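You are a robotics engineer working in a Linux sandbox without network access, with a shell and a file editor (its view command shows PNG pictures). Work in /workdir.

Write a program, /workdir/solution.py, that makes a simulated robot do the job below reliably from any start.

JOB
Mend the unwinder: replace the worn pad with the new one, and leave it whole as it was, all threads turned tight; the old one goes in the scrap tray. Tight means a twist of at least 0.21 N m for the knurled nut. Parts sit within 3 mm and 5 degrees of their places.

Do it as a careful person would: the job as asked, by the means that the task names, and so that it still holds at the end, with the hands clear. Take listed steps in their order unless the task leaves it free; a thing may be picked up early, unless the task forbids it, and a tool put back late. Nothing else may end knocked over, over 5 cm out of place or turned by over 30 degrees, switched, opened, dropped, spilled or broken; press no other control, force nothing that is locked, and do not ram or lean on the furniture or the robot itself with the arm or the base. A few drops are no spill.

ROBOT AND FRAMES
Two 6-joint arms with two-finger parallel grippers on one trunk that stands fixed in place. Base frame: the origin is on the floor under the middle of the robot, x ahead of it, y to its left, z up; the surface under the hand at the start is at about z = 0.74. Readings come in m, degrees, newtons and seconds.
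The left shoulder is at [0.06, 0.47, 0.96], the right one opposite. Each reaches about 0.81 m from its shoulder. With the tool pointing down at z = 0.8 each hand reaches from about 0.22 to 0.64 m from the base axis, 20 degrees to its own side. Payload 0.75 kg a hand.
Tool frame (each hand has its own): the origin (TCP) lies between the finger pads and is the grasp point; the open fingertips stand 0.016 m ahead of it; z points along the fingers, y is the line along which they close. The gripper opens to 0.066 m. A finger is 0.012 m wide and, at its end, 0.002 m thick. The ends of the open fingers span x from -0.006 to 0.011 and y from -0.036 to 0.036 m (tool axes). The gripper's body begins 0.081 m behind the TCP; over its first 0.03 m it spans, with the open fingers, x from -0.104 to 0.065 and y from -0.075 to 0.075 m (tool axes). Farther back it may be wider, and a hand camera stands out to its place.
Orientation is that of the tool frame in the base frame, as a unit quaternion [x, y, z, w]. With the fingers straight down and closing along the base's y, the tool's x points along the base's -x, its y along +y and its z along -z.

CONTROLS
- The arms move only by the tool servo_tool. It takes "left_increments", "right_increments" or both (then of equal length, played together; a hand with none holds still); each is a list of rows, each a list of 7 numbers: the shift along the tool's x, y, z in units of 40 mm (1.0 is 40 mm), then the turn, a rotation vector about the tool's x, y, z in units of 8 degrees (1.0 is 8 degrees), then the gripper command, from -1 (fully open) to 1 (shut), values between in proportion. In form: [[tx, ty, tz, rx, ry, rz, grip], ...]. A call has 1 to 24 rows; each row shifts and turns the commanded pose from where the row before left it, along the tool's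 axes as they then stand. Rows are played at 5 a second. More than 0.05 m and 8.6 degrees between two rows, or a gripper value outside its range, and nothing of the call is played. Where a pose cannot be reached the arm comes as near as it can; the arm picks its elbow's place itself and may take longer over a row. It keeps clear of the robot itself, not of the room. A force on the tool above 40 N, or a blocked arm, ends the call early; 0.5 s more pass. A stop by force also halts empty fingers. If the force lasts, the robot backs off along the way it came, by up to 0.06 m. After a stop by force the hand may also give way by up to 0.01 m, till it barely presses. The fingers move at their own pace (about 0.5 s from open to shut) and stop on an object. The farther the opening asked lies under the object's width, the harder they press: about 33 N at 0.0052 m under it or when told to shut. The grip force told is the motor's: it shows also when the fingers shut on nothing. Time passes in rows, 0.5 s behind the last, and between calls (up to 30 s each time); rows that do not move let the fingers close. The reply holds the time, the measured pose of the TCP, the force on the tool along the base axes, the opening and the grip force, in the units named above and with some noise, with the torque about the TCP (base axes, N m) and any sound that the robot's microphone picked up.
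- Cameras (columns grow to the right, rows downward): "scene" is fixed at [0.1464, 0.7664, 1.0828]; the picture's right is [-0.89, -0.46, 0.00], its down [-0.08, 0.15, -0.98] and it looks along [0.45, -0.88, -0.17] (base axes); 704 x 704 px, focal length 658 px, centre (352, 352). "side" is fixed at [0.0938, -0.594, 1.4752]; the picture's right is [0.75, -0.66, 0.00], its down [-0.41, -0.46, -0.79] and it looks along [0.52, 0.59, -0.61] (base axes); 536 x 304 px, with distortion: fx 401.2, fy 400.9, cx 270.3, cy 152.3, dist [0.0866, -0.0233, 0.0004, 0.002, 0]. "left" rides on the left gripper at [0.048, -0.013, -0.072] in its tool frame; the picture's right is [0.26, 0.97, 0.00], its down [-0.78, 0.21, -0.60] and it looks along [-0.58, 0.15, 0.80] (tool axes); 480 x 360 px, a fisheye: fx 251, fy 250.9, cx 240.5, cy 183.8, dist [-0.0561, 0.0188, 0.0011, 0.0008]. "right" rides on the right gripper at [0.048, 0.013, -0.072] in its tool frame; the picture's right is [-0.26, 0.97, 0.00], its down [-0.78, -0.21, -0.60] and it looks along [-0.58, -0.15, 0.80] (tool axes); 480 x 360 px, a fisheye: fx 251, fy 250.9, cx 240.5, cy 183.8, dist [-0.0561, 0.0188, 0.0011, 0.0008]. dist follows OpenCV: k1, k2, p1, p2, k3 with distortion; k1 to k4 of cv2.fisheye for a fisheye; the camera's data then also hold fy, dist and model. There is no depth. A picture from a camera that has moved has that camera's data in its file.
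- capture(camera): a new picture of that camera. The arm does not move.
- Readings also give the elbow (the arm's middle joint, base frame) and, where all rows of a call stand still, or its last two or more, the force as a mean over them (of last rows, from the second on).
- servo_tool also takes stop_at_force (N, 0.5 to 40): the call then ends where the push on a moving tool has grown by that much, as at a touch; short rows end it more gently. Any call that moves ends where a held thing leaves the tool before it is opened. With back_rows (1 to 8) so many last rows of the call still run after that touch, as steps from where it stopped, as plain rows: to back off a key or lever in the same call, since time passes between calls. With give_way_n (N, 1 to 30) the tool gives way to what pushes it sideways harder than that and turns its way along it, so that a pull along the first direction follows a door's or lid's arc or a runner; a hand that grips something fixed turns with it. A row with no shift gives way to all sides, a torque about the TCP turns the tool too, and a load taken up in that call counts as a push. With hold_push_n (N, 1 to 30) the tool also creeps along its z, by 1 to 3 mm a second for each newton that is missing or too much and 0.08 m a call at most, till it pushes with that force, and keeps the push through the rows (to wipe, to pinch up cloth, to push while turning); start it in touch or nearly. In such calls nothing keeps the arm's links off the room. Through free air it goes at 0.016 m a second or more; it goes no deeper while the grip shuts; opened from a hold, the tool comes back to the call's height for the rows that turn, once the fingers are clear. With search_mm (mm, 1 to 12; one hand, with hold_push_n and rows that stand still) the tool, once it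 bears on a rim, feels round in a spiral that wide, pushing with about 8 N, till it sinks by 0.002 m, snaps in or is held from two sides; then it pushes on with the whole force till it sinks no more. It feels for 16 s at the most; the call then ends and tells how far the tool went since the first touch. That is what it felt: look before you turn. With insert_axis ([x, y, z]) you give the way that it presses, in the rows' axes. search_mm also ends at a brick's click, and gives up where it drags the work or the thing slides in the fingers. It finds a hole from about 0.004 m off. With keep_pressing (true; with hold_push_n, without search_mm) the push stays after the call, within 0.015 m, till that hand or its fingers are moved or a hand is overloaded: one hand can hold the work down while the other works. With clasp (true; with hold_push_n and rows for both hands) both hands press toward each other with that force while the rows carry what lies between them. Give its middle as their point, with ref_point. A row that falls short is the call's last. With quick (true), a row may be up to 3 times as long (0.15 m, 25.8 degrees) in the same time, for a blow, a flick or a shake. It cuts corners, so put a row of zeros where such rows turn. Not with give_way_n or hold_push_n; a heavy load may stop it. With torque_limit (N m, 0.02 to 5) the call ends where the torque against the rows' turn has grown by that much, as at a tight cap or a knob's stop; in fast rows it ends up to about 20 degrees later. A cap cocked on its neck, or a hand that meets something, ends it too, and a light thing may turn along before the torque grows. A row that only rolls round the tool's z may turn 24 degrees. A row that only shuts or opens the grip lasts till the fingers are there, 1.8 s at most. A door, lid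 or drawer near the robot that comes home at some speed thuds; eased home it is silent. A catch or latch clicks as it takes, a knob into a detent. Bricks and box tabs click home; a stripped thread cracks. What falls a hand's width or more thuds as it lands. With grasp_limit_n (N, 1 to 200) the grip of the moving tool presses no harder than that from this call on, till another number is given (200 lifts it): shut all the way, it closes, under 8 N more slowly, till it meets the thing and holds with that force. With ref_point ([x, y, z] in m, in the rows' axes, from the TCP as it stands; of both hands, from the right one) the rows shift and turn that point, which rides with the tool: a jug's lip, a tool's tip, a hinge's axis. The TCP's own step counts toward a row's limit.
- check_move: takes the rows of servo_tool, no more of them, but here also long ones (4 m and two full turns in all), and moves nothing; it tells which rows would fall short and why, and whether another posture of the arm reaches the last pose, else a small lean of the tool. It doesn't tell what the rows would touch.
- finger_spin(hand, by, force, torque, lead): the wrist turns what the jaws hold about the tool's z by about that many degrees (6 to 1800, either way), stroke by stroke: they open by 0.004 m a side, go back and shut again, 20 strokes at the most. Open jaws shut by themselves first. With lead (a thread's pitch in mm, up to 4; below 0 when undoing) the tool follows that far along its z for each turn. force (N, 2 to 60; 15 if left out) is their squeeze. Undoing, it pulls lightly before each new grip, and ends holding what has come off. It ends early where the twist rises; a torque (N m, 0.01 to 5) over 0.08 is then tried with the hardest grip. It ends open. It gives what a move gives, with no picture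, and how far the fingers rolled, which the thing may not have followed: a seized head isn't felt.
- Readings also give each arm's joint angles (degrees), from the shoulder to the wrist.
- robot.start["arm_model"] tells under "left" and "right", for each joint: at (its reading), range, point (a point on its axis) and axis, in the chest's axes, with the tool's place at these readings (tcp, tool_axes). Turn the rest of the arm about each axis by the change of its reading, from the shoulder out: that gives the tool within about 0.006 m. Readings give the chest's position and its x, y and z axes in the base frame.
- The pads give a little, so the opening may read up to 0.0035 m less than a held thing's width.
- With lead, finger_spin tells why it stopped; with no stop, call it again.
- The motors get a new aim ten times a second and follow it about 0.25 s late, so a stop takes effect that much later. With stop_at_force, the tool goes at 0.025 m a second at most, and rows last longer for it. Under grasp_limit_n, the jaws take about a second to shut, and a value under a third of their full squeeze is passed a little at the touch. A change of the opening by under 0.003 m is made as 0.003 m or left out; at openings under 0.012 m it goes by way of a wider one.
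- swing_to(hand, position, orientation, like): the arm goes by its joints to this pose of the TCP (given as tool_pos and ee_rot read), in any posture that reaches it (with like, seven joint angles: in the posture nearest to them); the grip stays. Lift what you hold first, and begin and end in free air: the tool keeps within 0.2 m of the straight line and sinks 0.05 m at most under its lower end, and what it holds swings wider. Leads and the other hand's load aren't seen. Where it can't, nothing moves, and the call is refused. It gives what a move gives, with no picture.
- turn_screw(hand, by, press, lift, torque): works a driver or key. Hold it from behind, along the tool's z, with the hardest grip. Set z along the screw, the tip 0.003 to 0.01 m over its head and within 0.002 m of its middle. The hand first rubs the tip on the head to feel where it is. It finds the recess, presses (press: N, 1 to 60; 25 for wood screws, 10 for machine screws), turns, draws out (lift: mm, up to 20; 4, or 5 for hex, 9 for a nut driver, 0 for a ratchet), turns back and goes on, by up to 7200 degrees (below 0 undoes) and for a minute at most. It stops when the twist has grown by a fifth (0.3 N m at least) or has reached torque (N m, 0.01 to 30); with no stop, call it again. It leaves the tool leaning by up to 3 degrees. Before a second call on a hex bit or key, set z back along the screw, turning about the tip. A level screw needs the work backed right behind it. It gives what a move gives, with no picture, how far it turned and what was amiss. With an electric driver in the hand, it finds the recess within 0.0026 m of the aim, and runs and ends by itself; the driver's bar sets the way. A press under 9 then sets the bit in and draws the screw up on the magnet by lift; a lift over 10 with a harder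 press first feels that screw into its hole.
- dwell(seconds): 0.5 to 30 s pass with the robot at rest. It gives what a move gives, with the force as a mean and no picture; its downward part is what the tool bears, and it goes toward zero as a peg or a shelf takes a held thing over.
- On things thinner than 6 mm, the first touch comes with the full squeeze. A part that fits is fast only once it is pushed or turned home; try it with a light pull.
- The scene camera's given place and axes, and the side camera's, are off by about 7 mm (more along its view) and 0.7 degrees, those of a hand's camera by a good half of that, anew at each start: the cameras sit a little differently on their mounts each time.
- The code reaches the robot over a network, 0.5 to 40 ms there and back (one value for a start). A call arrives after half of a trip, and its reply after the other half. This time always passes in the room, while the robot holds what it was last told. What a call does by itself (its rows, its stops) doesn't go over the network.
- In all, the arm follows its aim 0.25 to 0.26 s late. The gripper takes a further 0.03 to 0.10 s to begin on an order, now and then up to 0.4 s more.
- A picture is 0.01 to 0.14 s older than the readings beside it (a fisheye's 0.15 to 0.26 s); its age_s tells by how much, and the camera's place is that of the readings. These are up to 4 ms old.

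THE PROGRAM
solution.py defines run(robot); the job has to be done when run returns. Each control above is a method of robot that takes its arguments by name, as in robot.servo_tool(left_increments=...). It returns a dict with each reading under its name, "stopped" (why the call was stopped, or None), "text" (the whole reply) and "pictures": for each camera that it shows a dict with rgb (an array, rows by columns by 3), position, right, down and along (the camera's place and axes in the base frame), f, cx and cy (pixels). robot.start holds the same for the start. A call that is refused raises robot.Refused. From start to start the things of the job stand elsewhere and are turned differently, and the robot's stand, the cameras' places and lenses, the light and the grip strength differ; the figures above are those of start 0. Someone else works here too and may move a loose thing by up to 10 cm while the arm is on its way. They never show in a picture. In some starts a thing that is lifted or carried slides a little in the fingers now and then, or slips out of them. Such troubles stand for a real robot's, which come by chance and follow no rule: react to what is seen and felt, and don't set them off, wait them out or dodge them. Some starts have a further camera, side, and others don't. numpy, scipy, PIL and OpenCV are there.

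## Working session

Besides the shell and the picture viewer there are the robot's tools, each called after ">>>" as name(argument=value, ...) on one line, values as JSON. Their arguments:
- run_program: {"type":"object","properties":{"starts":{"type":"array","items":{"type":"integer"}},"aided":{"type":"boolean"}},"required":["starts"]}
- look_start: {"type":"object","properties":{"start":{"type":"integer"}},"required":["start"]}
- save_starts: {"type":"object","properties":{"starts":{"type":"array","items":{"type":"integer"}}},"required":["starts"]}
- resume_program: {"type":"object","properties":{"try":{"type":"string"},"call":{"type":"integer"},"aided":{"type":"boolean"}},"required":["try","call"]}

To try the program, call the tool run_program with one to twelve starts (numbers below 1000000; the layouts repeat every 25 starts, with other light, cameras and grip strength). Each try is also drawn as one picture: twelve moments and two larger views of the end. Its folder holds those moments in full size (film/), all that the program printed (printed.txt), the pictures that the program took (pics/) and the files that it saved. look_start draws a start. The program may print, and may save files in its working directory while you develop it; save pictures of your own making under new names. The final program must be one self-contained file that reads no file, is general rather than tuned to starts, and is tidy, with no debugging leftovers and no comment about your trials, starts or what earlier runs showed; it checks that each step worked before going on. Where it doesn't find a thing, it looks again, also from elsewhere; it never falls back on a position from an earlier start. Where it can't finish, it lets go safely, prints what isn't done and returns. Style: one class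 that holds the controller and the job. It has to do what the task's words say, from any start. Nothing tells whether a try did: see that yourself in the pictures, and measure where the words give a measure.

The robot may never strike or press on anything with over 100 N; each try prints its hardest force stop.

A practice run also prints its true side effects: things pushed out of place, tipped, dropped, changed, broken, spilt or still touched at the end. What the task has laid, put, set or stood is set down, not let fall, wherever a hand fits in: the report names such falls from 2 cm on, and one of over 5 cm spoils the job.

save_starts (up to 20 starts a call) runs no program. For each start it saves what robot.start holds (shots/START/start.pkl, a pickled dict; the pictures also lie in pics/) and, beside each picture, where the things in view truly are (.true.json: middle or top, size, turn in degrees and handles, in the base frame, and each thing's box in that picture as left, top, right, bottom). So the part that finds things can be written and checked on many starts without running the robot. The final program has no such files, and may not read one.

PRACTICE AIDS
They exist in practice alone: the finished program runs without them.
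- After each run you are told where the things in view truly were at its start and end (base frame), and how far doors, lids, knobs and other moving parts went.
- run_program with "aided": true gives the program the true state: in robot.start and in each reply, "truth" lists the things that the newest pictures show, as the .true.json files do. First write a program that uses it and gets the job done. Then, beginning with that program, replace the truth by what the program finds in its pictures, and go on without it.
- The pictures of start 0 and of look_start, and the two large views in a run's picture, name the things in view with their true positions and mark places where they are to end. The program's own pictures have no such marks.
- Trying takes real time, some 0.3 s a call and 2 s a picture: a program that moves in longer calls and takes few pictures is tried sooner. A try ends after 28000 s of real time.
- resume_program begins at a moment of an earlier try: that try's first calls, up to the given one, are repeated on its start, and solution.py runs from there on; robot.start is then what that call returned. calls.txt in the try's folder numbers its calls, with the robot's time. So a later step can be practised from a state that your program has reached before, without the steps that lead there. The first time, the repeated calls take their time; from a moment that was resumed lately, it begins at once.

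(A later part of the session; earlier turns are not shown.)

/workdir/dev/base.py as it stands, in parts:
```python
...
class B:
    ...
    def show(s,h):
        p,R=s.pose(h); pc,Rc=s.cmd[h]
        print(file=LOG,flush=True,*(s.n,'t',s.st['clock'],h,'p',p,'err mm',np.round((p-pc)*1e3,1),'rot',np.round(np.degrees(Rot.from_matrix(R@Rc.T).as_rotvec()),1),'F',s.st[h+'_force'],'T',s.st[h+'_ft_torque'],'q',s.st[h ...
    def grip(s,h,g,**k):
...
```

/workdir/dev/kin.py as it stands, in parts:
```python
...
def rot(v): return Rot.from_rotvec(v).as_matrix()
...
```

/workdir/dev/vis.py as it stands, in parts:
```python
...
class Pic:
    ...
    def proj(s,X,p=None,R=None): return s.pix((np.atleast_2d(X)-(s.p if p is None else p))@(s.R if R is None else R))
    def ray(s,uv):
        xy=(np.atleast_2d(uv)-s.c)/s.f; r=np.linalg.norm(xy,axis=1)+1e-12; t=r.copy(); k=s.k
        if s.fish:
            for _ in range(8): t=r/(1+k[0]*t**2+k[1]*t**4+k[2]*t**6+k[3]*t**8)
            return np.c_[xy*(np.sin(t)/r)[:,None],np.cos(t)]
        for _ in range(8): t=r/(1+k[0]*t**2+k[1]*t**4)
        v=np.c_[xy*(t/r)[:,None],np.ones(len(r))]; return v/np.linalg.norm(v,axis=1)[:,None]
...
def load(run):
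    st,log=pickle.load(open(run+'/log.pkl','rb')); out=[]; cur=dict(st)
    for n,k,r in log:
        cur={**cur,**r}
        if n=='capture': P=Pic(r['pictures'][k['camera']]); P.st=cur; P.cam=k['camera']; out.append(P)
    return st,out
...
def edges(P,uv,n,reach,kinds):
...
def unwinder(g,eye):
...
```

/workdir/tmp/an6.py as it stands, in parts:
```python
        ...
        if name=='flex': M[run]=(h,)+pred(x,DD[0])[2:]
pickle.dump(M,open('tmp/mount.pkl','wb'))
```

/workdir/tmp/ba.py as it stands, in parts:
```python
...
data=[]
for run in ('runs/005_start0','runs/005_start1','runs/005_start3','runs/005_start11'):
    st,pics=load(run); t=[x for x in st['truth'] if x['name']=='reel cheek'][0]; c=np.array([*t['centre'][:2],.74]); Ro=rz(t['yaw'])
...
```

View /workdir/tmp/a.png

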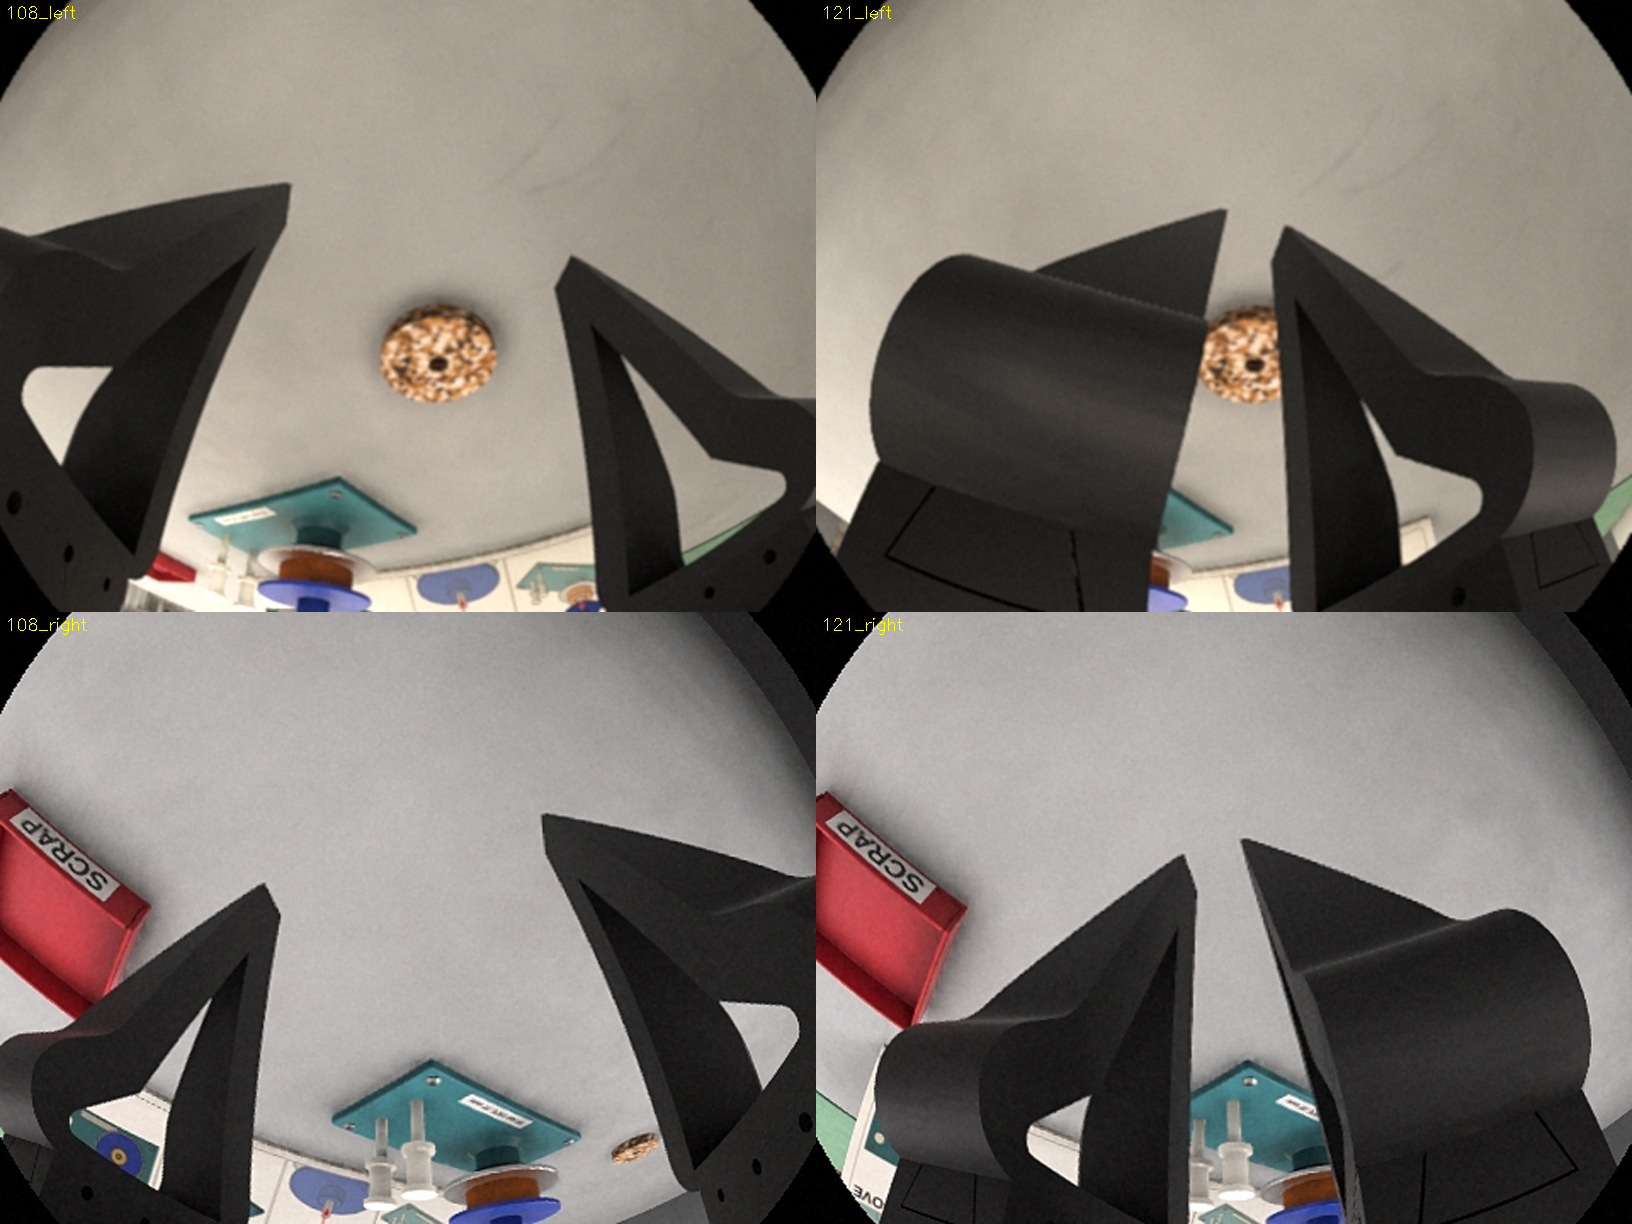

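```bash
cd /workdir; cat > tmp/fing.py <<'E'
import sys; sys.path.insert(0,'dev')
from vis import *
from scipy.optimize import least_squares
M=pickle.load(open('tmp/mount.pkl','rb'))
pics={r:load(r)[1][-5:] for r in M}
h,mp,mR=M['runs/005_start3']; P=pics['runs/005_start3'][0]
for n,uv,y in[('A',(291,184),-.033),('B',(286,225),-.033),('C',(170,500),-.033),('A',(572,256),.033),('B',(555,288),.033),('C',(594,520),.033),('O',(130,214),-.044),('O',(700,355),.044)]:
    d=mR@P.ray((np.array(uv)+.5)/1.7-.5)[0]; print(n,(mp+d*(y-mp[1])/d[1])*1e3)
def model(g,o):
    X=[];T=[];O=[]
    for sy in(-1,1):
        for a,b,n,out in(([g[0],g[1],.013],[g[2],g[3],-.008],14,[1,0,0]),([.003,g[4],g[5]],[-.003,g[4],g[6]],4,[0,0,1]),([g[7],g[8],.012],[g[9],g[10],-.035],20,[-1,0,0])):
            a=(np.array(a)+[0,o/2,0])*[1,sy,1]; b=(np.array(b)+[0,o/2,0])*[1,sy,1]
            X+=list(np.linspace(a,b,n)); T+=[b-a]*n; O+=[out]*n
    return np.array(X),np.array(T),np.array(O,float)
g=np.array([.006,.002,.011,.010,0,.016,.016,-.006,0,-.018,0]); runs=list(M); x=np.r_[g,np.zeros(6*len(runs))]
def mount(x,k): h,mp,mR=M[runs[k]]; v=x[11+6*k:17+6*k]; return mp+v[:3],rot(v[3:])@mR
for reach in (10,6,3,2):
    obs=[]
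    for k,r in enumerate(runs):
        for P in pics[r]:
            o=P.st[P.cam+'_opening']; X,T,O=model(x,o); p,R=mount(x,k); uv=P.proj(X,p,R); t=P.proj(X+1e-3*T,p,R)-uv; n=np.c_[t[:,1],-t[:,0]]; n/=np.linalg.norm(n,axis=1)[:,None]
            n*=np.sign(((P.proj(X+1e-4*O,p,R)-uv)*n).sum(1))[:,None]
            d,ok=edges(P,uv,n,reach,[('dark',None)]*len(X))
            if o<0.035: ok[:]&=(np.sign(X[:,1])!=np.sign(p[1]))|(O[:,0]>0)&(X[:,2]>0)
            obs.append((k,P,o,ok,uv+d[:,None]*n,n))
    def res(x):
        e=[((P.proj(model(x,o)[0],*mount(x,k))-t)*n).sum(1)[ok]/0.5 for k,P,o,ok,t,n in obs]
        return np.r_[np.concatenate(e),(x[11:].reshape(-1,6)/([4e-4]*2+[1.5e-3]+[3e-3]*3)).ravel(),(x[:11]-g)/0.01]
    r=least_squares(res,x,loss='soft_l1',x_scale=1e-3); x=r.x; print(reach,np.median(abs(r.fun))*.5,(x[:11]*1e3).round(2))
print(np.c_[x[11:].reshape(-1,6)[:,:3]*1e3,np.degrees(x[11:].reshape(-1,6)[:,3:])].round(2))
E
python3 tmp/fing.py
```

```text
A [  9.3796 -33.      15.2042]
B [ -1.0828 -33.      16.1067]
C [ -3.4317 -33.     -49.78  ]
A [ 8.7903 33.     15.3691]
B [-1.0263 33.     15.7099]
C [-13.3175  33.     -40.2607]
O [ 21.1577 -44.     -29.3683]
O [ 15.8101  44.     -24.465 ]
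10 0.10721975675686443 [  8.96   3.4   13.48  11.88  -0.    15.88  14.16  -2.9    0.71 -18.85   4.77]
6 0.1026274542138632 [  9.05   3.15  13.36  12.23   0.03  16.28  12.41  -2.46   0.35 -19.2    5.04]
3 0.09883361679406638 [  9.06   3.1   13.36  12.23   0.07  16.69  11.38  -2.39   0.32 -19.21   5.05]
2 0.09865303910358135 [  9.06   3.11  13.36  12.22   0.09  16.93  10.78  -2.39   0.32 -19.21   5.05]
[[ 0.23  0.06 -0.11  0.    0.   -0.08]
 [ 0.47  0.22 -0.37  0.2  -0.03  0.15]
 [-0.34 -0.39  1.37  0.1  -0.04 -0.33]
 [-0.37 -0.26 -0.55 -0.09  0.06 -0.32]]
```

```bash
cd /workdir; sed -i 's#(x\[:11\]-g)/0.01\]#(x[:11]-g)/np.array([.01]*4+[1e-5]+[.01]*3+[1e-5,.01,1e-5])]#' tmp/fing.py; python3 tmp/fing.py | tail -5; python3 - <<'E'
import pickle,json,glob,numpy as np
L=np.array([.06,.47]);R=np.array([.06,-.47])
for s in range(25):
    th={}
    for k in (s,s+25):
      for f in glob.glob(f'shots/{k}/pics/*.true.json'):
        for t in json.load(open(f))['things']: th[t['name']]=t
    g=lambda n:np.array(th[n].get('centre',th[n].get('top'))[:2]); d=lambda n:'%.3f %.3f'%(np.linalg.norm(g(n)-L),np.linalg.norm(g(n)-R))
    a=np.radians(th['reel plate']['yaw']); U=np.array([[np.cos(a),-np.sin(a)],[np.sin(a),np.cos(a)]])
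    print(s,'spindle',d('reel plate'),'pad',d('new pad'),'tray',d('scrap tray'),'pad local',((g('new pad')-g('reel plate'))@U).round(3),'card',((g('leaflet')-g('reel plate'))@U).round(3) if 'leaflet' in th else '')
E
```

```text
2 0.2270208677934077 [  6.11  -2.54  11.02   5.83   0.     3.64  -2.29   0.25  -0.   -12.51   2.78]
[[  0.1    0.17 -13.09   0.11   0.05  -0.14]
 [  0.36  -0.2  -13.39  -0.12   0.     0.17]
 [ -0.31   0.09 -11.47   0.45  -0.1   -0.39]
 [ -0.18   0.3  -13.37   0.32  -0.11  -0.33]]
0 spindle 0.593 0.733 pad 0.569 0.642 tray 0.884 0.563 pad local [ 0.043 -0.086] card 
1 spindle 0.692 0.595 pad 0.552 0.715 tray 0.953 0.372 pad local [-0.165 -0.064] card [0.099 0.225]
2 spindle 0.556 0.735 pad 0.556 0.603 tray 0.850 0.551 pad local [ 0.084 -0.104] card 
3 spindle 0.584 0.777 pad 0.386 0.821 tray 0.882 0.638 pad local [-0.166 -0.114] card 
4 spindle 0.546 0.751 pad 0.598 0.852 tray 0.842 0.573 pad local [-0.04   0.103] card [-0.114  0.264]
5 spindle 0.512 0.799 pad 0.504 0.932 tray 0.807 0.629 pad local [-0.113  0.075] card [0.055 0.258]
6 spindle 0.421 0.800 pad 0.468 0.877 tray 0.754 0.697 pad local [-0.001  0.09 ] card [-0.059  0.339]
7 spindle 0.537 0.745 pad 0.459 0.873 tray 0.847 0.595 pad local [-0.147  0.036] card [0.039 0.214]
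8 spindle 0.559 0.713 pad 0.476 0.682 tray 0.863 0.542 pad local [-0.036 -0.089] card [-0.025  0.236]
9 spindle 0.562 0.703 pad 0.415 0.599 tray 0.883 0.575 pad local [-0.064 -0.223] card [0.01  0.277]
10 spindle 0.544 0.708 pad 0.446 0.773 tray 0.855 0.545 pad local [-0.109 -0.024] card 
11 spindle 0.564 0.690 pad 0.369 0.872 tray 0.879 0.539 pad local [-0.257 -0.02 ] card 
12 spindle 0.570 0.721 pad 0.430 0.803 tray 0.863 0.537 pad local [-0.147 -0.058] card 
13 spindle 0.589 0.717 pad 0.532 0.790 tray 0.906 0.601 pad local [-0.089  0.022] card 
14 spindle 0.541 0.774 pad 0.401 0.797 tray 0.842 0.616 pad local [-0.111 -0.086] card 
15 spindle 0.581 0.759 pad 0.529 0.861 tray 0.862 0.572 pad local [-0.118  0.018] card 
16 spindle 0.537 0.781 pad 0.419 0.815 tray 0.821 0.591 pad local [-0.1   -0.071] card 
17 spindle 0.576 0.704 pad 0.480 0.790 tray 0.874 0.527 pad local [-0.124 -0.016] card 
18 spindle 0.517 0.759 pad 0.517 0.883 tray 0.824 0.595 pad local [-0.092  0.084] card 
19 spindle 0.578 0.746 pad 0.538 0.823 tray 0.856 0.547 pad local [-0.088  0.013] card 
20 spindle 0.537 0.751 pad 0.613 0.841 tray 0.838 0.581 pad local [-0.01   0.112] card 
21 spindle 0.548 0.825 pad 0.494 0.921 tray 0.818 0.634 pad local [-0.118  0.007] card 
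22 spindle 0.333 0.869 pad 0.308 0.766 tray 0.665 0.762 pad local [ 0.016 -0.113] card [-0.051  0.194]
23 spindle 0.545 0.737 pad 0.453 0.722 tray 0.849 0.573 pad local [-0.052 -0.082] card [0.017 0.261]
24 spindle 0.572 0.787 pad 0.453 0.891 tray 0.855 0.613 pad local [-0.164 -0.03 ] card 
```

```bash
cd /workdir; sed -i 's#(x\[:11\]-g)/np.array(.*)\]$#(x[:11]-g)/np.array([.01]*4+[1e-5]*3+[.01]*4)]#' tmp/fing.py; python3 tmp/fing.py | tail -5
```

```text
2 0.09307715075499143 [  9.28   3.42  13.53  12.64   0.    16.    16.    -2.56   0.36 -19.51   5.14]
[[ 0.24  0.05  0.65 -0.02  0.04 -0.08]
 [ 0.48  0.21  0.47  0.21 -0.02  0.14]
 [-0.33 -0.39  2.2   0.09 -0.02 -0.32]
 [-0.37 -0.28  0.23 -0.11  0.09 -0.32]]
```

```bash
cd /workdir; mkdir -p src; cat > src/a_head.py <<'E'
"""Replace the worn pad of the seam tape unwinder.

The nut, cheek, reel and plate come off the spindle and are parked on the bench, the worn pad
goes to the scrap tray, and the stack is built up again on the new pad.  Each hand camera is
calibrated on its own fingertips and each arm on the unwinder's base; every part is located by
fitting its outline in the hand camera's picture.  Metres and radians, unless a name says else.
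"""
from types import SimpleNamespace as Record

import cv2
import numpy as np
from scipy.ndimage import gaussian_filter1d
from scipy.optimize import least_squares
from scipy.spatial.transform import Rotation

DEG = np.pi / 180
UP = np.array([0.0, 0.0, 1.0])
HANDS = ("left", "right")
BENCH = 0.74

# The robot.
JOINTS = [0, 1, 3, 4, 5, 6]                  # the readings that belong to real joints
DEAD_BAND = DEG * np.array([0.13, 0.85, 0.33, 0.22, 0.24, 0.22])   # half of each joint's friction band
SAG = DEG * np.array([0, -0.5, 2.2, -10.0, -1.2, 0])               # give per metre of level lever
OPEN = 0.066
# Outline edges of a finger (from, to, samples, outward), with y counted from its inner face.
FINGER_EDGES = (((0.00928, 0.00342, 0.013), (0.01353, 0.01264, -0.008), 16, (1, 0, 0)),
                ((0.0065, 0.0, 0.016), (0.0015, 0.0, 0.016), 5, (0, 0, 1)),
                ((-0.00256, 0.00036, 0.012), (-0.01951, 0.00514, -0.035), 24, (-1, 0, 0)))
FINGER_HULL = np.array([(0.009, 0, 0.016), (-0.0012, 0, 0.016), (0.009, 0.0025, 0.016),
                        (0.017, 0.021, -0.026), (0.017, 0.003, -0.026), (-0.0195, 0.005, -0.035),
                        (-0.027, 0.007, -0.056), (0.0, 0.03, -0.056)])

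# The unwinder: origin on the bench under the spindle, x toward the guide rollers.
BASE_X, BASE_Y, BASE_Z = (-0.0603, 0.1254), 0.0502, 0.0075
LABEL_X, LABEL_Y = (0.0149, 0.0864), -0.0338
ROLLERS, ROLLER_RADIUS, ROLLER_TOP = ((0.104, -0.0171), (0.104, 0.0171)), 0.0101, 0.0747
SPINDLE_TOP = 0.103

# Hue, hue tolerance (degrees) and least saturation of each material, with the bench as grey.
COLOURS = {"teal": (150, 10, 0.07), "blue": (122, 10, 0.09), "brass": (-52, 6, 0.06),
           "cork": (-43, 7, 0.04), "orange": (-40, 6, 0.14), "red": (-25, 6, 0.14)}
E
cat > src/b_geom.py <<'E'


# ---------------------------------------------------------------- geometry

def rot(vector):
    return cv2.Rodrigues(np.asarray(vector, float))[0]


def rotvec(matrix):
    return Rotation.from_matrix(matrix).as_rotvec()


def unit(v):
    return v / (np.linalg.norm(v, axis=-1, keepdims=True) + 1e-12)


def level(angle):
    return np.array([np.cos(angle), np.sin(angle), 0.0])


def bearing(v):
    return np.arctan2(v[1], v[0])


def apart(a, b):
    """Distance of two places, seen from above."""
    return np.hypot(a[0] - b[0], a[1] - b[1])


def hand_axes(heading, lean):
    """Fingers down, the camera looking along the heading, the fingertips leaning that way."""
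    return rot(heading * UP) @ rot([0, -lean, 0]) @ np.diag([-1.0, 1.0, -1.0])


def circle(radius, height, count, centre=(0, 0)):
    """Points of a level circle and their outward directions."""
    angle = np.arange(count) * 2 * np.pi / count
    outward = np.c_[np.cos(angle), np.sin(angle), 0 * angle]
    return outward * radius + [centre[0], centre[1], height], outward


def hidden(points, eye, cylinders):
    """Which points lie behind one of the upright cylinders (x, y, radius, foot, top)."""
    mask = np.zeros(len(points), bool)
    for x, y, radius, foot, top in cylinders:
        for z in np.linspace(foot, top, 2 + int((top - foot) / 0.004)):
            crossing = points + (eye - points) * ((z - points[:, 2]) / (eye[2] - points[:, 2]))[:, None]
            mask |= (z > points[:, 2] + 1e-4) & (np.hypot(crossing[:, 0] - x, crossing[:, 1] - y) < radius)
    return mask


def forward(arm, q):
    """Place, axes and Jacobian of the TCP at the joint angles q."""
    turn, shift, axes, pivots = np.eye(3), np.zeros(3), [], []
    for axis, pivot, angle in zip(arm.axes, arm.pivots, q - arm.home):
        axes.append(turn @ axis)
        pivots.append(turn @ pivot + shift)
        turn = turn @ rot(axis * angle)
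        shift = pivots[-1] - turn @ pivot
    p, axes = turn @ arm.tcp + shift, np.array(axes)
    return p, turn @ arm.tool, np.vstack([np.cross(axes, p - np.array(pivots)).T, axes.T])


def inverse(arm, p, R, q):
    """The joint angles near q that bring the TCP nearest to the pose, with the elbow kept bent."""
    weight = np.array([1, 1, 1, 0.1, 0.1, 0.1])
    for _ in range(60):
        here, axes, jacobian = forward(arm, q)
        error, jacobian = weight * np.r_[p - here, rotvec(R @ axes.T)], jacobian * weight[:, None]
        if q[2] <= arm.straight and (np.linalg.pinv(jacobian) @ error)[2] < 0:
            jacobian[:, 2] = 0
        step = np.linalg.solve(jacobian.T @ jacobian + 1e-6 * np.eye(6), jacobian.T @ error)
        q = q + step * min(1.0, 0.2 / (abs(step).max() + 1e-12))
        q[2] = max(q[2], arm.straight)
        if abs(step).max() < 2e-5:
            break
    return q


def link_angles(arm, q, offsets):
    """Where the links truly stand when the motors read q."""
    return q + offsets + SAG * forward(arm, q)[2][2]
E
cat > src/c_vision.py <<'E'


# ---------------------------------------------------------------- pictures

def make_view(picture):
    """A picture with its lens and pose, balanced so that the grey bench is 1 in each channel."""
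    rgb = picture["rgb"].astype(np.float32)
    top = rgb.max(2)
    grey = (top - rgb.min(2) < 0.25 * top) & (rgb.mean(2) > 70) & (top < 250)
    image = rgb / (np.median(rgb[grey], axis=0) if grey.any() else np.float32(128))
    smooth = cv2.GaussianBlur(image, (0, 0), 0.8) + 0.01
    red, blue = smooth[..., 0] / smooth.sum(2) - 1 / 3, smooth[..., 2] / smooth.sum(2) - 1 / 3
    axes = np.array([picture["right"], picture["down"], picture["along"]]).T
    return Record(image=image, hue=np.degrees(np.arctan2(blue, red)), saturation=np.hypot(red, blue),
                  light=smooth.mean(2), maps={}, blind=np.zeros(top.shape, np.float32),
                  p=np.array(picture["position"], float), R=Rotation.from_matrix(axes).as_matrix(),
                  focal=np.array([picture["f"], picture.get("fy", picture["f"])]),
                  centre=np.array([picture["cx"], picture["cy"]]),
                  dist=np.array(picture.get("dist", [0] * 4)), fisheye=picture.get("model") == "fisheye")


def colour(view, name):
    """How much each pixel looks like that material, from 0 to 1."""
    if name not in view.maps:
        neutral = np.clip((0.09 - view.saturation) / 0.03, 0, 1)
        if name == "dark":
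            score = np.clip((0.5 - view.light) / 0.15, 0, 1) * neutral
        elif name == "pale":
            score = np.clip((view.light - 0.5) / 0.15, 0, 1) * neutral
        else:
            hue, tolerance, saturation = COLOURS[name]
            score = (np.clip(1.5 - abs(view.hue - hue) / tolerance, 0, 1)
                     * np.clip(2 * view.saturation / saturation - 1, 0, 1) * np.clip(view.light / 0.06 - 1, 0, 1))
        view.maps[name] = score.astype(np.float32)
    return view.maps[name]


def lens_gain(view, x):
    k = view.dist if view.fisheye else np.r_[view.dist[:2], 0, 0]
    return 1 + x ** 2 * (k[0] + x ** 2 * (k[1] + x ** 2 * (k[2] + x ** 2 * k[3])))


def project(view, points):
    local = (np.asarray(points) - view.p) @ view.R
    angle = np.arctan2(np.hypot(local[..., 0], local[..., 1]), local[..., 2])
    x = np.minimum(angle, 1.5) if view.fisheye else np.tan(np.minimum(angle, 1.0))
    return unit(local[..., :2]) * (x * lens_gain(view, x))[..., None] * view.focal + view.centre


def rays(view, pixels):
    xy = (np.asarray(pixels, float) - view.centre) / view.focal
    x = radius = np.linalg.norm(xy, axis=-1, keepdims=True)
    for _ in range(8):
        x = radius / lens_gain(view, x)
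    angle = x if view.fisheye else np.arctan(x)
    return np.concatenate([unit(xy) * np.sin(angle), np.cos(angle)], axis=-1) @ view.R.T


def at_height(view, pixels, z):
    """The points at height z that these pixels show (far away for rays that never get there)."""
    ray = rays(view, pixels)
    return view.p + ray * (z - view.p[2]) / np.minimum(ray[..., 2:], -1e-3)


def sample(image, pixels, outside=0.0):
    flat = np.asarray(pixels, np.float32).reshape(-1, np.shape(pixels)[-2], 2)
    values = cv2.remap(image, flat, None, cv2.INTER_LINEAR, borderValue=outside)
    return values.reshape(np.shape(pixels)[:-1] + image.shape[2:])


def blobs(mask, least_area):
    """The pixels of each connected patch, the largest first."""
    count, labels, stats, _ = cv2.connectedComponentsWithStats(mask.astype(np.uint8))
    order = sorted(range(1, count), key=lambda k: -stats[k, 4])
    return [np.argwhere(labels == k)[:, ::-1] for k in order[:12] if stats[k, 4] >= least_area]


def stroke(points, outward, inside, keep=slice(None), along=None):
    """A piece of an outline, and the material that lies inside of it (None for any edge)."""
    along = np.cross(UP, outward) if along is None else along
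    outward, along = (np.broadcast_to(np.asarray(v, float), points.shape) for v in (outward, along))
    return points[keep], outward[keep], along[keep], np.full(len(points), inside, object)[keep]


def trace(view, outline, p, R):
    """The part of an outline that should show: its points, pixels, normals and materials."""
    points, outward, along, inside = (np.concatenate(c) for c in zip(*outline((view.p - p) @ R)))
    pixels = project(view, p + points @ R.T)
    tangent = unit(project(view, p + (points + 1e-4 * along) @ R.T) - pixels)
    normals = np.c_[tangent[:, 1], -tangent[:, 0]]
    normals *= np.sign(((project(view, p + (points + 1e-4 * outward) @ R.T) - pixels) * normals).sum(1))[:, None]
    shows = sample(view.blind, pixels, 1.0) < 0.5
    return points[shows], pixels[shows], normals[shows], inside[shows]


def find_edges(view, pixels, normals, inside, reach):
    """For each point, how far along its normal the best fitting edge lies, and if there is one."""
    steps = np.arange(-reach - 3, reach + 3.01, 0.5)
    line = pixels[:, None] + steps[:, None] * normals[:, None]
    beside = (normals[:, ::-1] * [-1, 1])[:, None]
    profile = sum(sample(view.image, line + k * beside) for k in (-1, 0, 1)) / 3
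    slope = 2 * np.linalg.norm(gaussian_filter1d(profile, 1.6, axis=1, order=1), axis=2)
    peak = (slope >= np.roll(slope, 1, 1)) & (slope > np.roll(slope, -1, 1))
    score = peak * np.minimum(slope / 0.08, 1) * (1 + np.minimum(slope, 0.3))
    for name in set(inside) - {None}:
        rows = inside == name
        match = sample(colour(view, name), line[rows])
        score[rows] *= np.roll(match, 5, 1) * (1 - (0 if name == "pale" else 0.8) * np.roll(match, -6, 1))
    score *= np.exp(-0.5 * (steps / reach) ** 2) * (abs(steps) <= reach) * (sample(view.blind, line, 1.0) < 0.5)
    rows, best = np.arange(len(pixels)), score.argmax(1).clip(1, len(steps) - 2)
    before, top, after = (slope[rows, best + k] for k in (-1, 0, 1))
    fraction = np.clip(0.5 * (before - after) / np.minimum(before - 2 * top + after, -1e-9), -1, 1)
    return steps[best] + 0.5 * fraction, score[rows, best] > 0.15


def fit_outline(view, outline, p, R, shift, turn, reaches=(9, 6, 4, 2.5, 2)):
    """Refine a pose, known to within `shift` and `turn`, till the outline lies on the picture's edges.

    The result tells how many points and what share of the outline found their edge.
    """
    prior, moved = np.diag(1 / np.r_[np.ones(3) * shift, np.ones(3) * turn] ** 2), np.zeros(6)
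    fit = Record(p=p, R=R, count=0, share=0.0, information=np.zeros((6, 6)))
    for reach in reaches:
        points, pixels, normals, inside = trace(view, outline, fit.p, fit.R)
        if len(points) < 8:
            break
        offset, found = find_edges(view, pixels, normals, inside, reach)
        edges = pixels + offset[:, None] * normals

        def misses(x):
            return ((project(view, p + x[:3] + points @ (rot(x[3:]) @ R).T) - edges) * normals).sum(1)

        scale = max(0.5, reach / 4)
        for _ in range(4):
            miss = misses(moved)
            jacobian = np.array([misses(moved + d) - miss for d in np.eye(6) * 1e-5]).T / 1e-5
            weighted = jacobian.T * found / (scale ** 2 + miss ** 2) / 2
            moved -= np.linalg.solve(weighted @ jacobian + prior, weighted @ miss + prior @ moved)
        good = found & (abs(misses(moved)) < 1.0)
        fit = Record(p=p + moved[:3], R=rot(moved[3:]) @ R, count=good.sum(), share=good.mean(),
                     information=weighted @ jacobian)
    return fit


def slide_outline(view, outline, p, R, span):
    """Shift a pose across the line of sight, by up to `span` pixels, to where its colours fit best."""
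    _, pixels, normals, inside = trace(view, outline, p, R)
    steps = np.arange(-span, span + 1, 2)
    shifts = np.stack(np.meshgrid(steps, steps), -1).reshape(-1, 1, 2)
    score = np.zeros(len(shifts))
    for name in set(inside) - {None, "pale"}:
        at, gap, match = pixels[inside == name] + shifts, 4 * normals[inside == name], colour(view, name)
        score += (sample(match, at - gap) * (1 - sample(match, at + gap))).sum(1)
    score *= 1 - 0.1 * (shifts ** 2).sum((1, 2)) / span ** 2
    if not score.any():
        return p
    return view.p + rays(view, project(view, p) + shifts[score.argmax(), 0]) * np.linalg.norm(p - view.p)


def finger_outline(opening):
    strokes = []
    for side in (-1, 1):
        for start, end, count, outward in FINGER_EDGES:
            points = (np.linspace(start, end, count) + [0, opening / 2, 0]) * [1, side, 1]
            strokes.append(stroke(points, outward, "dark", along=unit(points[-1] - points[0])))
    return lambda eye: strokes


def base_strokes(eye, screens):
    """The edges of the base, its label and its rollers that show past the screening cylinders."""
    screens = screens + [(x, y, ROLLER_RADIUS + 0.001, BASE_Z + 0.001, ROLLER_TOP - 0.004) for x, y in ROLLERS]
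    corners = np.array([(BASE_X[0], -BASE_Y, 0), (BASE_X[1], -BASE_Y, 0), (BASE_X[1], BASE_Y, 0), (BASE_X[0], BASE_Y, 0)])
    strokes = []
    for start, end in zip(corners, np.roll(corners, -1, 0)):
        points = np.linspace(start, end, int(apart(start, end) / 0.004))[1:-1]
        outward = unit(np.cross(end - start, UP))
        points[:, 2] = 0 if (eye - start) @ outward > 0 else BASE_Z
        strokes.append(stroke(points, outward, "teal", ~hidden(points, eye, screens)))
    label = np.linspace((LABEL_X[0], LABEL_Y, BASE_Z), (LABEL_X[1], LABEL_Y, BASE_Z), 16)[1:-1]
    strokes.append(stroke(label, np.array([0, -1, 0]), "teal", ~hidden(label, eye, screens)))
    for centre in ROLLERS:
        points, outward = circle(ROLLER_RADIUS, ROLLER_TOP, 16, centre)
        far = ((eye - points) * outward).sum(1) < 0
        strokes.append(stroke(points, outward, "pale", far & ~hidden(points, eye, screens)))
    return strokes
E
cat > src/d_parts.py <<'E'

# Each part from the bottom of the stack up: where its foot sits over the bench, the radius and
# height that the fingers hold, its cylinders (radius, foot, top) and its material.
PARTS = {
    "worn pad": Record(seat=0.032, hold=(0.026, 0.005), body=[(0.026, 0, 0.010)], colour="cork"),
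    "new pad": Record(seat=0.032, hold=(0.026, 0.005), body=[(0.026, 0, 0.010)], colour="cork"),
    "plate": Record(seat=0.042, hold=(0.012, 0.012), body=[(0.045, 0, 0.004), (0.012, 0.004, 0.024)], colour=None),
    "reel": Record(seat=0.046, hold=(0.028, 0.010), body=[(0.028, 0, 0.022)], colour="orange"),
    "cheek": Record(seat=0.068, hold=(0.012, 0.011), body=[(0.042, 0, 0.004), (0.012, 0.004, 0.017)], colour="blue"),
    "nut": Record(seat=0.085, hold=(0.015, 0.006), body=[(0.0149, 0, 0.015)], colour="brass"),
}
E
cat > src/e_outline.py <<'E'


def cylinders(name, foot=0.0, margin=0.002):
    return [(0, 0, radius + margin, foot + low, foot + high) for radius, low, high in PARTS[name].body]


def part_strokes(name, eye, foot=0.0, screens=()):
    part = PARTS[name]
    radius, low, high = part.body[0]
    points, outward = circle(radius, foot + high, 72)
    if name != "nut":
        points[((eye - points) * outward).sum(1) > 0, 2] = foot + low
    return [stroke(points, outward, part.colour, ~hidden(points, eye, cylinders(name, foot)[1:] + list(screens)))]


def unwinder_outline(stack):
    """The outline of the unwinder with these parts on its spindle."""
    screens = [(0, 0, 0.022, BASE_Z + 0.001, 0.032), (0, 0, 0.006, 0.032, SPINDLE_TOP)]
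    for name in stack:
        screens += cylinders(name, PARTS[name].seat)

    def outline(eye):
        strokes = base_strokes(eye, screens)
        if "nut" in stack:
            strokes += part_strokes("nut", eye, PARTS["nut"].seat)
            strokes += part_strokes("cheek", eye, PARTS["cheek"].seat, cylinders("nut", PARTS["nut"].seat))
        return strokes
    return outline


def spot_unwinder(view):
    """Search a whole picture for the assembled unwinder; gives its score, place and axes."""
    cheek, nut = PARTS["cheek"], PARTS["nut"]
    stack = [c for name in ("plate", "reel", "cheek", "nut") for c in cylinders(name, PARTS[name].seat)]
    deck = np.array([(x, y, BASE_Z) for x in np.linspace(-0.052, 0.117, 14) for y in np.linspace(-0.028, 0.042, 5)])
    around = np.array([(x, y, 0.004) for x in np.linspace(-0.078, 0.143, 12) for y in (-0.068, 0.068)]
                      + [(x, y, 0.004) for x in (-0.078, 0.143) for y in np.linspace(-0.05, 0.05, 5)])
    best = (0.0, None, None)
    for blob in blobs(colour(view, "blue") > 0.5, 60):
        rim = at_height(view, cv2.convexHull(blob.astype(np.int32))[:, 0], BENCH + cheek.seat + 0.003)
        across = rim[:, :2] @ unit(np.cross(UP, rim.mean(0) - view.p))[:2]
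        if not 0.06 < np.ptp(across) < 0.11:
            continue
        middle = (blob.min(0) + blob.max(0)) / 2
        p = at_height(view, middle, BENCH + cheek.seat + 0.003) * [1, 1, 0] + BENCH * UP
        if not (0.15 < p[0] < 0.85 and abs(p[1]) < 0.75):
            continue
        near_nut = circle(0.009, nut.seat + 0.013, 16)[0]
        brass = sample(colour(view, "brass"), project(view, p + near_nut)).mean()
        for yaw in np.arange(0, 360, 4) * DEG:
            R = rot(yaw * UP)
            shows = ~hidden(deck, (view.p - p) @ R, stack)
            teal = colour(view, "teal")
            score = (sample(teal, project(view, p + deck[shows] @ R.T)).mean()
                     - sample(teal, project(view, p + around @ R.T)).mean()) * (0.5 + 0.5 * min(1.0, 2 * brass))
            if score > best[0]:
                best = (score, p, R)
    return best
E
cat > tmp/t1.py <<'E'
import glob,pickle,json,time
exec(''.join(open('src/'+f).read() for f in ('a_head.py','d_parts.py','b_geom.py','c_vision.py','e_outline.py')))
np.set_printoptions(precision=1,suppress=True,linewidth=200)
for s in range(40):
    st=pickle.load(open(f'shots/{s}/start.pkl','rb')); th={}
    for f in glob.glob(f'shots/{s}/pics/*.true.json'):
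        for t in json.load(open(f))['things']: th[t['name']]=t
    o=f'{s:2d} '; t0=time.time()
    for c in('scene','side','left','right'):
        v=make_view(st['pictures'][c]); sc,p,R=spot_unwinder(v)
        o+=f'{c[:2]} {sc:.2f} '+(f"{apart(p,th['reel plate']['centre'])*1e3:4.0f} {(bearing(R[:,0])/DEG-th['reel plate']['yaw']+180)%360-180:4.0f}|" if p is not None else '         |')
        if c in HANDS:
            p=np.array(st[c+'_tool_pos']); R=Rotation.from_quat(st[c+'_ee_rot']).as_matrix(); ol=finger_outline(st[c+'_opening'])
            f=fit_outline(v,ol,slide_outline(v,ol,p,R,36),R,0.008,0.4*DEG,(12,9,6,4,2.5,2)); o+=f' {(f.p-p)@R*1e3} {f.share:.2f}|'
    print(o)
print(time.time()-t0)
E
python3 tmp/t1.py
```

```text
 0 sc 0.89    8    4|si 0.79    9   -0|le 0.41   22   60| [-1.1 -4.  -0.2] 1.00|ri 0.00          | [-0.6  1.5 -1.4] 1.00|
 1 sc 0.72    1   -7|si 0.25    7    1|le 0.00          | [-2.  -0.7 -1. ] 0.98|ri 0.08  139  -91| [-0.8 -0.7 -3.1] 1.00|
 2 sc 0.42   67 -140|si 0.62    9   -0|le 0.39    6   76| [-3.1  0.9  1.8] 0.98|ri 0.00          | [ 1.7  0.1 -3.6] 0.97|
 3 sc 0.86    7   -2|si 0.87    1    2|le 0.12  104  -94| [ 6.2  2.9 -2.2] 1.00|ri 0.00          | [ 1.  -0.8  3.2] 0.99|
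 4 sc 0.87    4    2|si 0.78    2    2|le 0.95   18    6| [ 3.8 -0.1 -3.6] 1.00|ri 0.00          | [ 1.8 -2.6 -2.2] 1.00|
 5 sc 0.82   11    1|si 0.84   17   -3|le 0.46   17    9| [ 6.4 -1.2  4.1] 1.00|ri 0.00          | [-4.5 -1.7  3.3] 0.99|
 6 sc 0.80   38    3|si 0.94    5    3|le 0.74   28   -5| [ 7.1 -1.8 -1. ] 0.99|ri 0.00          | [ 4.  -0.2 -2.3] 0.98|
 7 sc 0.84   24   -4|si 0.67    9    0|le 0.60   10   12| [ 1.8 -1.5  4.2] 1.00|ri 0.00          | [-2.1 -2.7  3.3] 0.99|
 8 sc 0.87   43    6|si 0.69    9   -2|le 0.04  159  -86| [-3.5 -0.8  6. ] 0.96|ri 0.00          | [-2.5 -4.5  2.5] 0.99|
 9 sc 0.78   20    3|si 0.45    5    3|le 0.84   13    3| [1.8 0.4 5.2] 1.00|ri 0.00          | [-0.1  1.8 -0.4] 0.99|
10 sc 0.80   55    4|si 0.92    3    4|le 0.49   10    4| [ 1.2 -1.6 -4. ] 1.00|ri 0.04  183 -100| [ 0.8  1.  -4.7] 1.00|
11 sc 0.80   12    3|si 0.94    8   -5|le 0.00  221  103| [2.9 1.  7.1] 0.99|ri 0.00          | [-3.4  0.2  2.7] 0.98|
12 sc 1.00   10    5|si 0.94    9    1|le 0.46   48    9| [-0.8 -2.3  5.3] 1.00|ri 0.00          | [ 1.4 -2.6  3.1] 0.99|
13 sc 0.99   29    7|si 0.77    7    3|le 0.59   17    3| [-4.3  1.5 12.6] 1.00|ri 0.00          | [-0.8 -0.5 -1.8] 0.99|
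14 sc 1.00   15    5|si 0.52   11    1|le 0.00          | [ 2.8 -1.4  2.9] 0.97|ri 0.00          | [-1.2  1.2  0.4] 0.99|
15 sc 0.98    9    6|si 0.32   20   10|le 0.60   26    6| [ 2.1 -4.4 -3. ] 1.00|ri 0.00          | [ 2.  -1.6  4.7] 1.00|
16 sc 0.81   14   -2|si 0.69    7    2|le 0.37   10   70| [-4.3 -2.4  8.6] 0.97|ri 0.00          | [ 4.4  3.  -5.2] 0.98|
17 sc 0.71   22   -3|si 0.37   14    1|le 0.72    8    5| [ 2.7 -9.  -4.6] 1.00|ri 0.05  151  -91| [0.1 1.9 3.3] 0.99|
18 sc 0.72   22   -7|si 0.90    9   -3|le 0.76   18    5| [-2.8 -2.4  3.5] 0.94|ri 0.00          | [-1.4 -0.4 -0.5] 0.99|
19 sc 0.95    8    4|si 0.41    9    4|le 0.58   12    0| [ 3.1 -2.4 -3.5] 0.93|ri 0.00          | [-1.8 -0.7  1. ] 0.99|
20 sc 0.88    4   -0|si 0.92    3    4|le 0.00  206  104| [ 1.6 -2.  -1.9] 0.99|ri 0.00          | [0.1 0.5 6.1] 0.98|
21 sc 0.82   10    3|si 0.70    6   -1|le 0.57   14    3| [ 4.6 -0.6  1.3] 1.00|ri 0.00          | [-3.3 -4.3  4.5] 1.00|
22 sc 0.85   23    1|si 0.94    6    1|le 0.80   28   -7| [3.5 1.3 3.5] 0.97|ri 0.57   37  -11| [-4.8  1.6  2.5] 1.00|
23 sc 0.80    3    4|si 0.29   21   -4|le 0.44   15   -0| [-0.3  1.2 -0.4] 1.00|ri 0.00          | [-1.8 -4.3 -1.9] 1.00|
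24 sc 0.78   19    2|si 0.83   13    6|le 0.35   29   74| [-0.4  1.9  3.9] 1.00|ri 0.00          | [-3.5  1.1  1.9] 1.00|
25 sc 0.87   11   -0|si 0.90    6   -0|le 0.39   28   60| [ 2.8 -1.   3.1] 0.99|ri 0.00          | [-6.2  1.   7.6] 1.00|
26 sc 0.70   20   -3|si 0.92    8    1|le 0.00          | [1.  1.7 3.2] 1.00|ri 0.15  131  -91| [-2.   0.3  9.2] 0.97|
27 sc 0.84    5    4|si 0.69    3   -4|le 0.39   15   48| [-0.  -3.9  2.2] 0.98|ri 0.00          | [ 1.6  3.  -1.1] 0.99|
28 sc 0.87   17    2|si 0.85    6    2|le 0.51   12   58| [-7.4 -1.8 -0.3] 0.99|ri 0.00          | [ 0.7  4.4 -2.3] 1.00|
29 sc 0.81   18    2|si 0.74    6    2|le 0.00  201  122| [ 2.1 -6.4  4.2] 1.00|ri 0.00          | [-2.2  0.9  7.9] 0.99|
30 sc 1.00   22    5|si 0.76   13    1|le 0.04  145  -87| [-1.  -0.1  4.9] 1.00|ri 0.00          | [-4.2  2.5  1.4] 1.00|
31 sc 0.83   30   -1|si 0.66    6   -1|le 0.31   26   -1| [ 1.2 -2.5 -4.9] 1.00|ri 0.00          | [ 0.2  2.  -2.1] 0.98|
32 sc 0.74   42   -4|si 0.94   11    4|le 0.14  104 -104| [4.2 1.4 7.2] 0.97|ri 0.00          | [-2.8 -4.3  0.6] 0.99|
33 sc 0.99    4   -2|si 0.83   10    2|le 0.71   18   -2| [-3.5  0.3  0.8] 0.97|ri 0.00          | [-0.6  4.1  6.7] 0.99|
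34 sc 0.80   46    3|si 0.52    2   -5|le 0.69   24    3| [ 9.  -0.8 -0.9] 1.00|ri 0.00          | [ 0.8  1.5 -3.8] 1.00|
35 sc 0.72   26   -0|si 0.30   14   -8|le 0.30   23  -12| [ 6.5 -3.2  0.2] 0.96|ri 0.02  178  -92| [ 1.3 -3.1 -0.2] 0.97|
36 sc 0.98   12    3|si 0.76    8    3|le 0.01  229  103| [ 2.8  2.1 -0.2] 0.99|ri 0.00          | [-3.1 -1.2 -0.3] 0.99|
37 sc 0.85   50    1|si 0.54   14   -3|le 0.86   39    5| [ 2.  -1.1  2.3] 1.00|ri 0.00          | [-2.1  1.9 -3.3] 0.97|
38 sc 0.92   17   -1|si 0.90    5    3|le 0.00  216  103| [-0.7 -1.6  4.9] 0.99|ri 0.00          | [ 1.1  0.7 -1.1] 1.00|
39 sc 0.86   19   -3|si 0.97    1    1|le 0.88   27   -3| [-4.8  0.4 10.3] 1.00|ri 0.00          | [ 2.7  2.6 -3.3] 1.00|
0.38295674324035645
```

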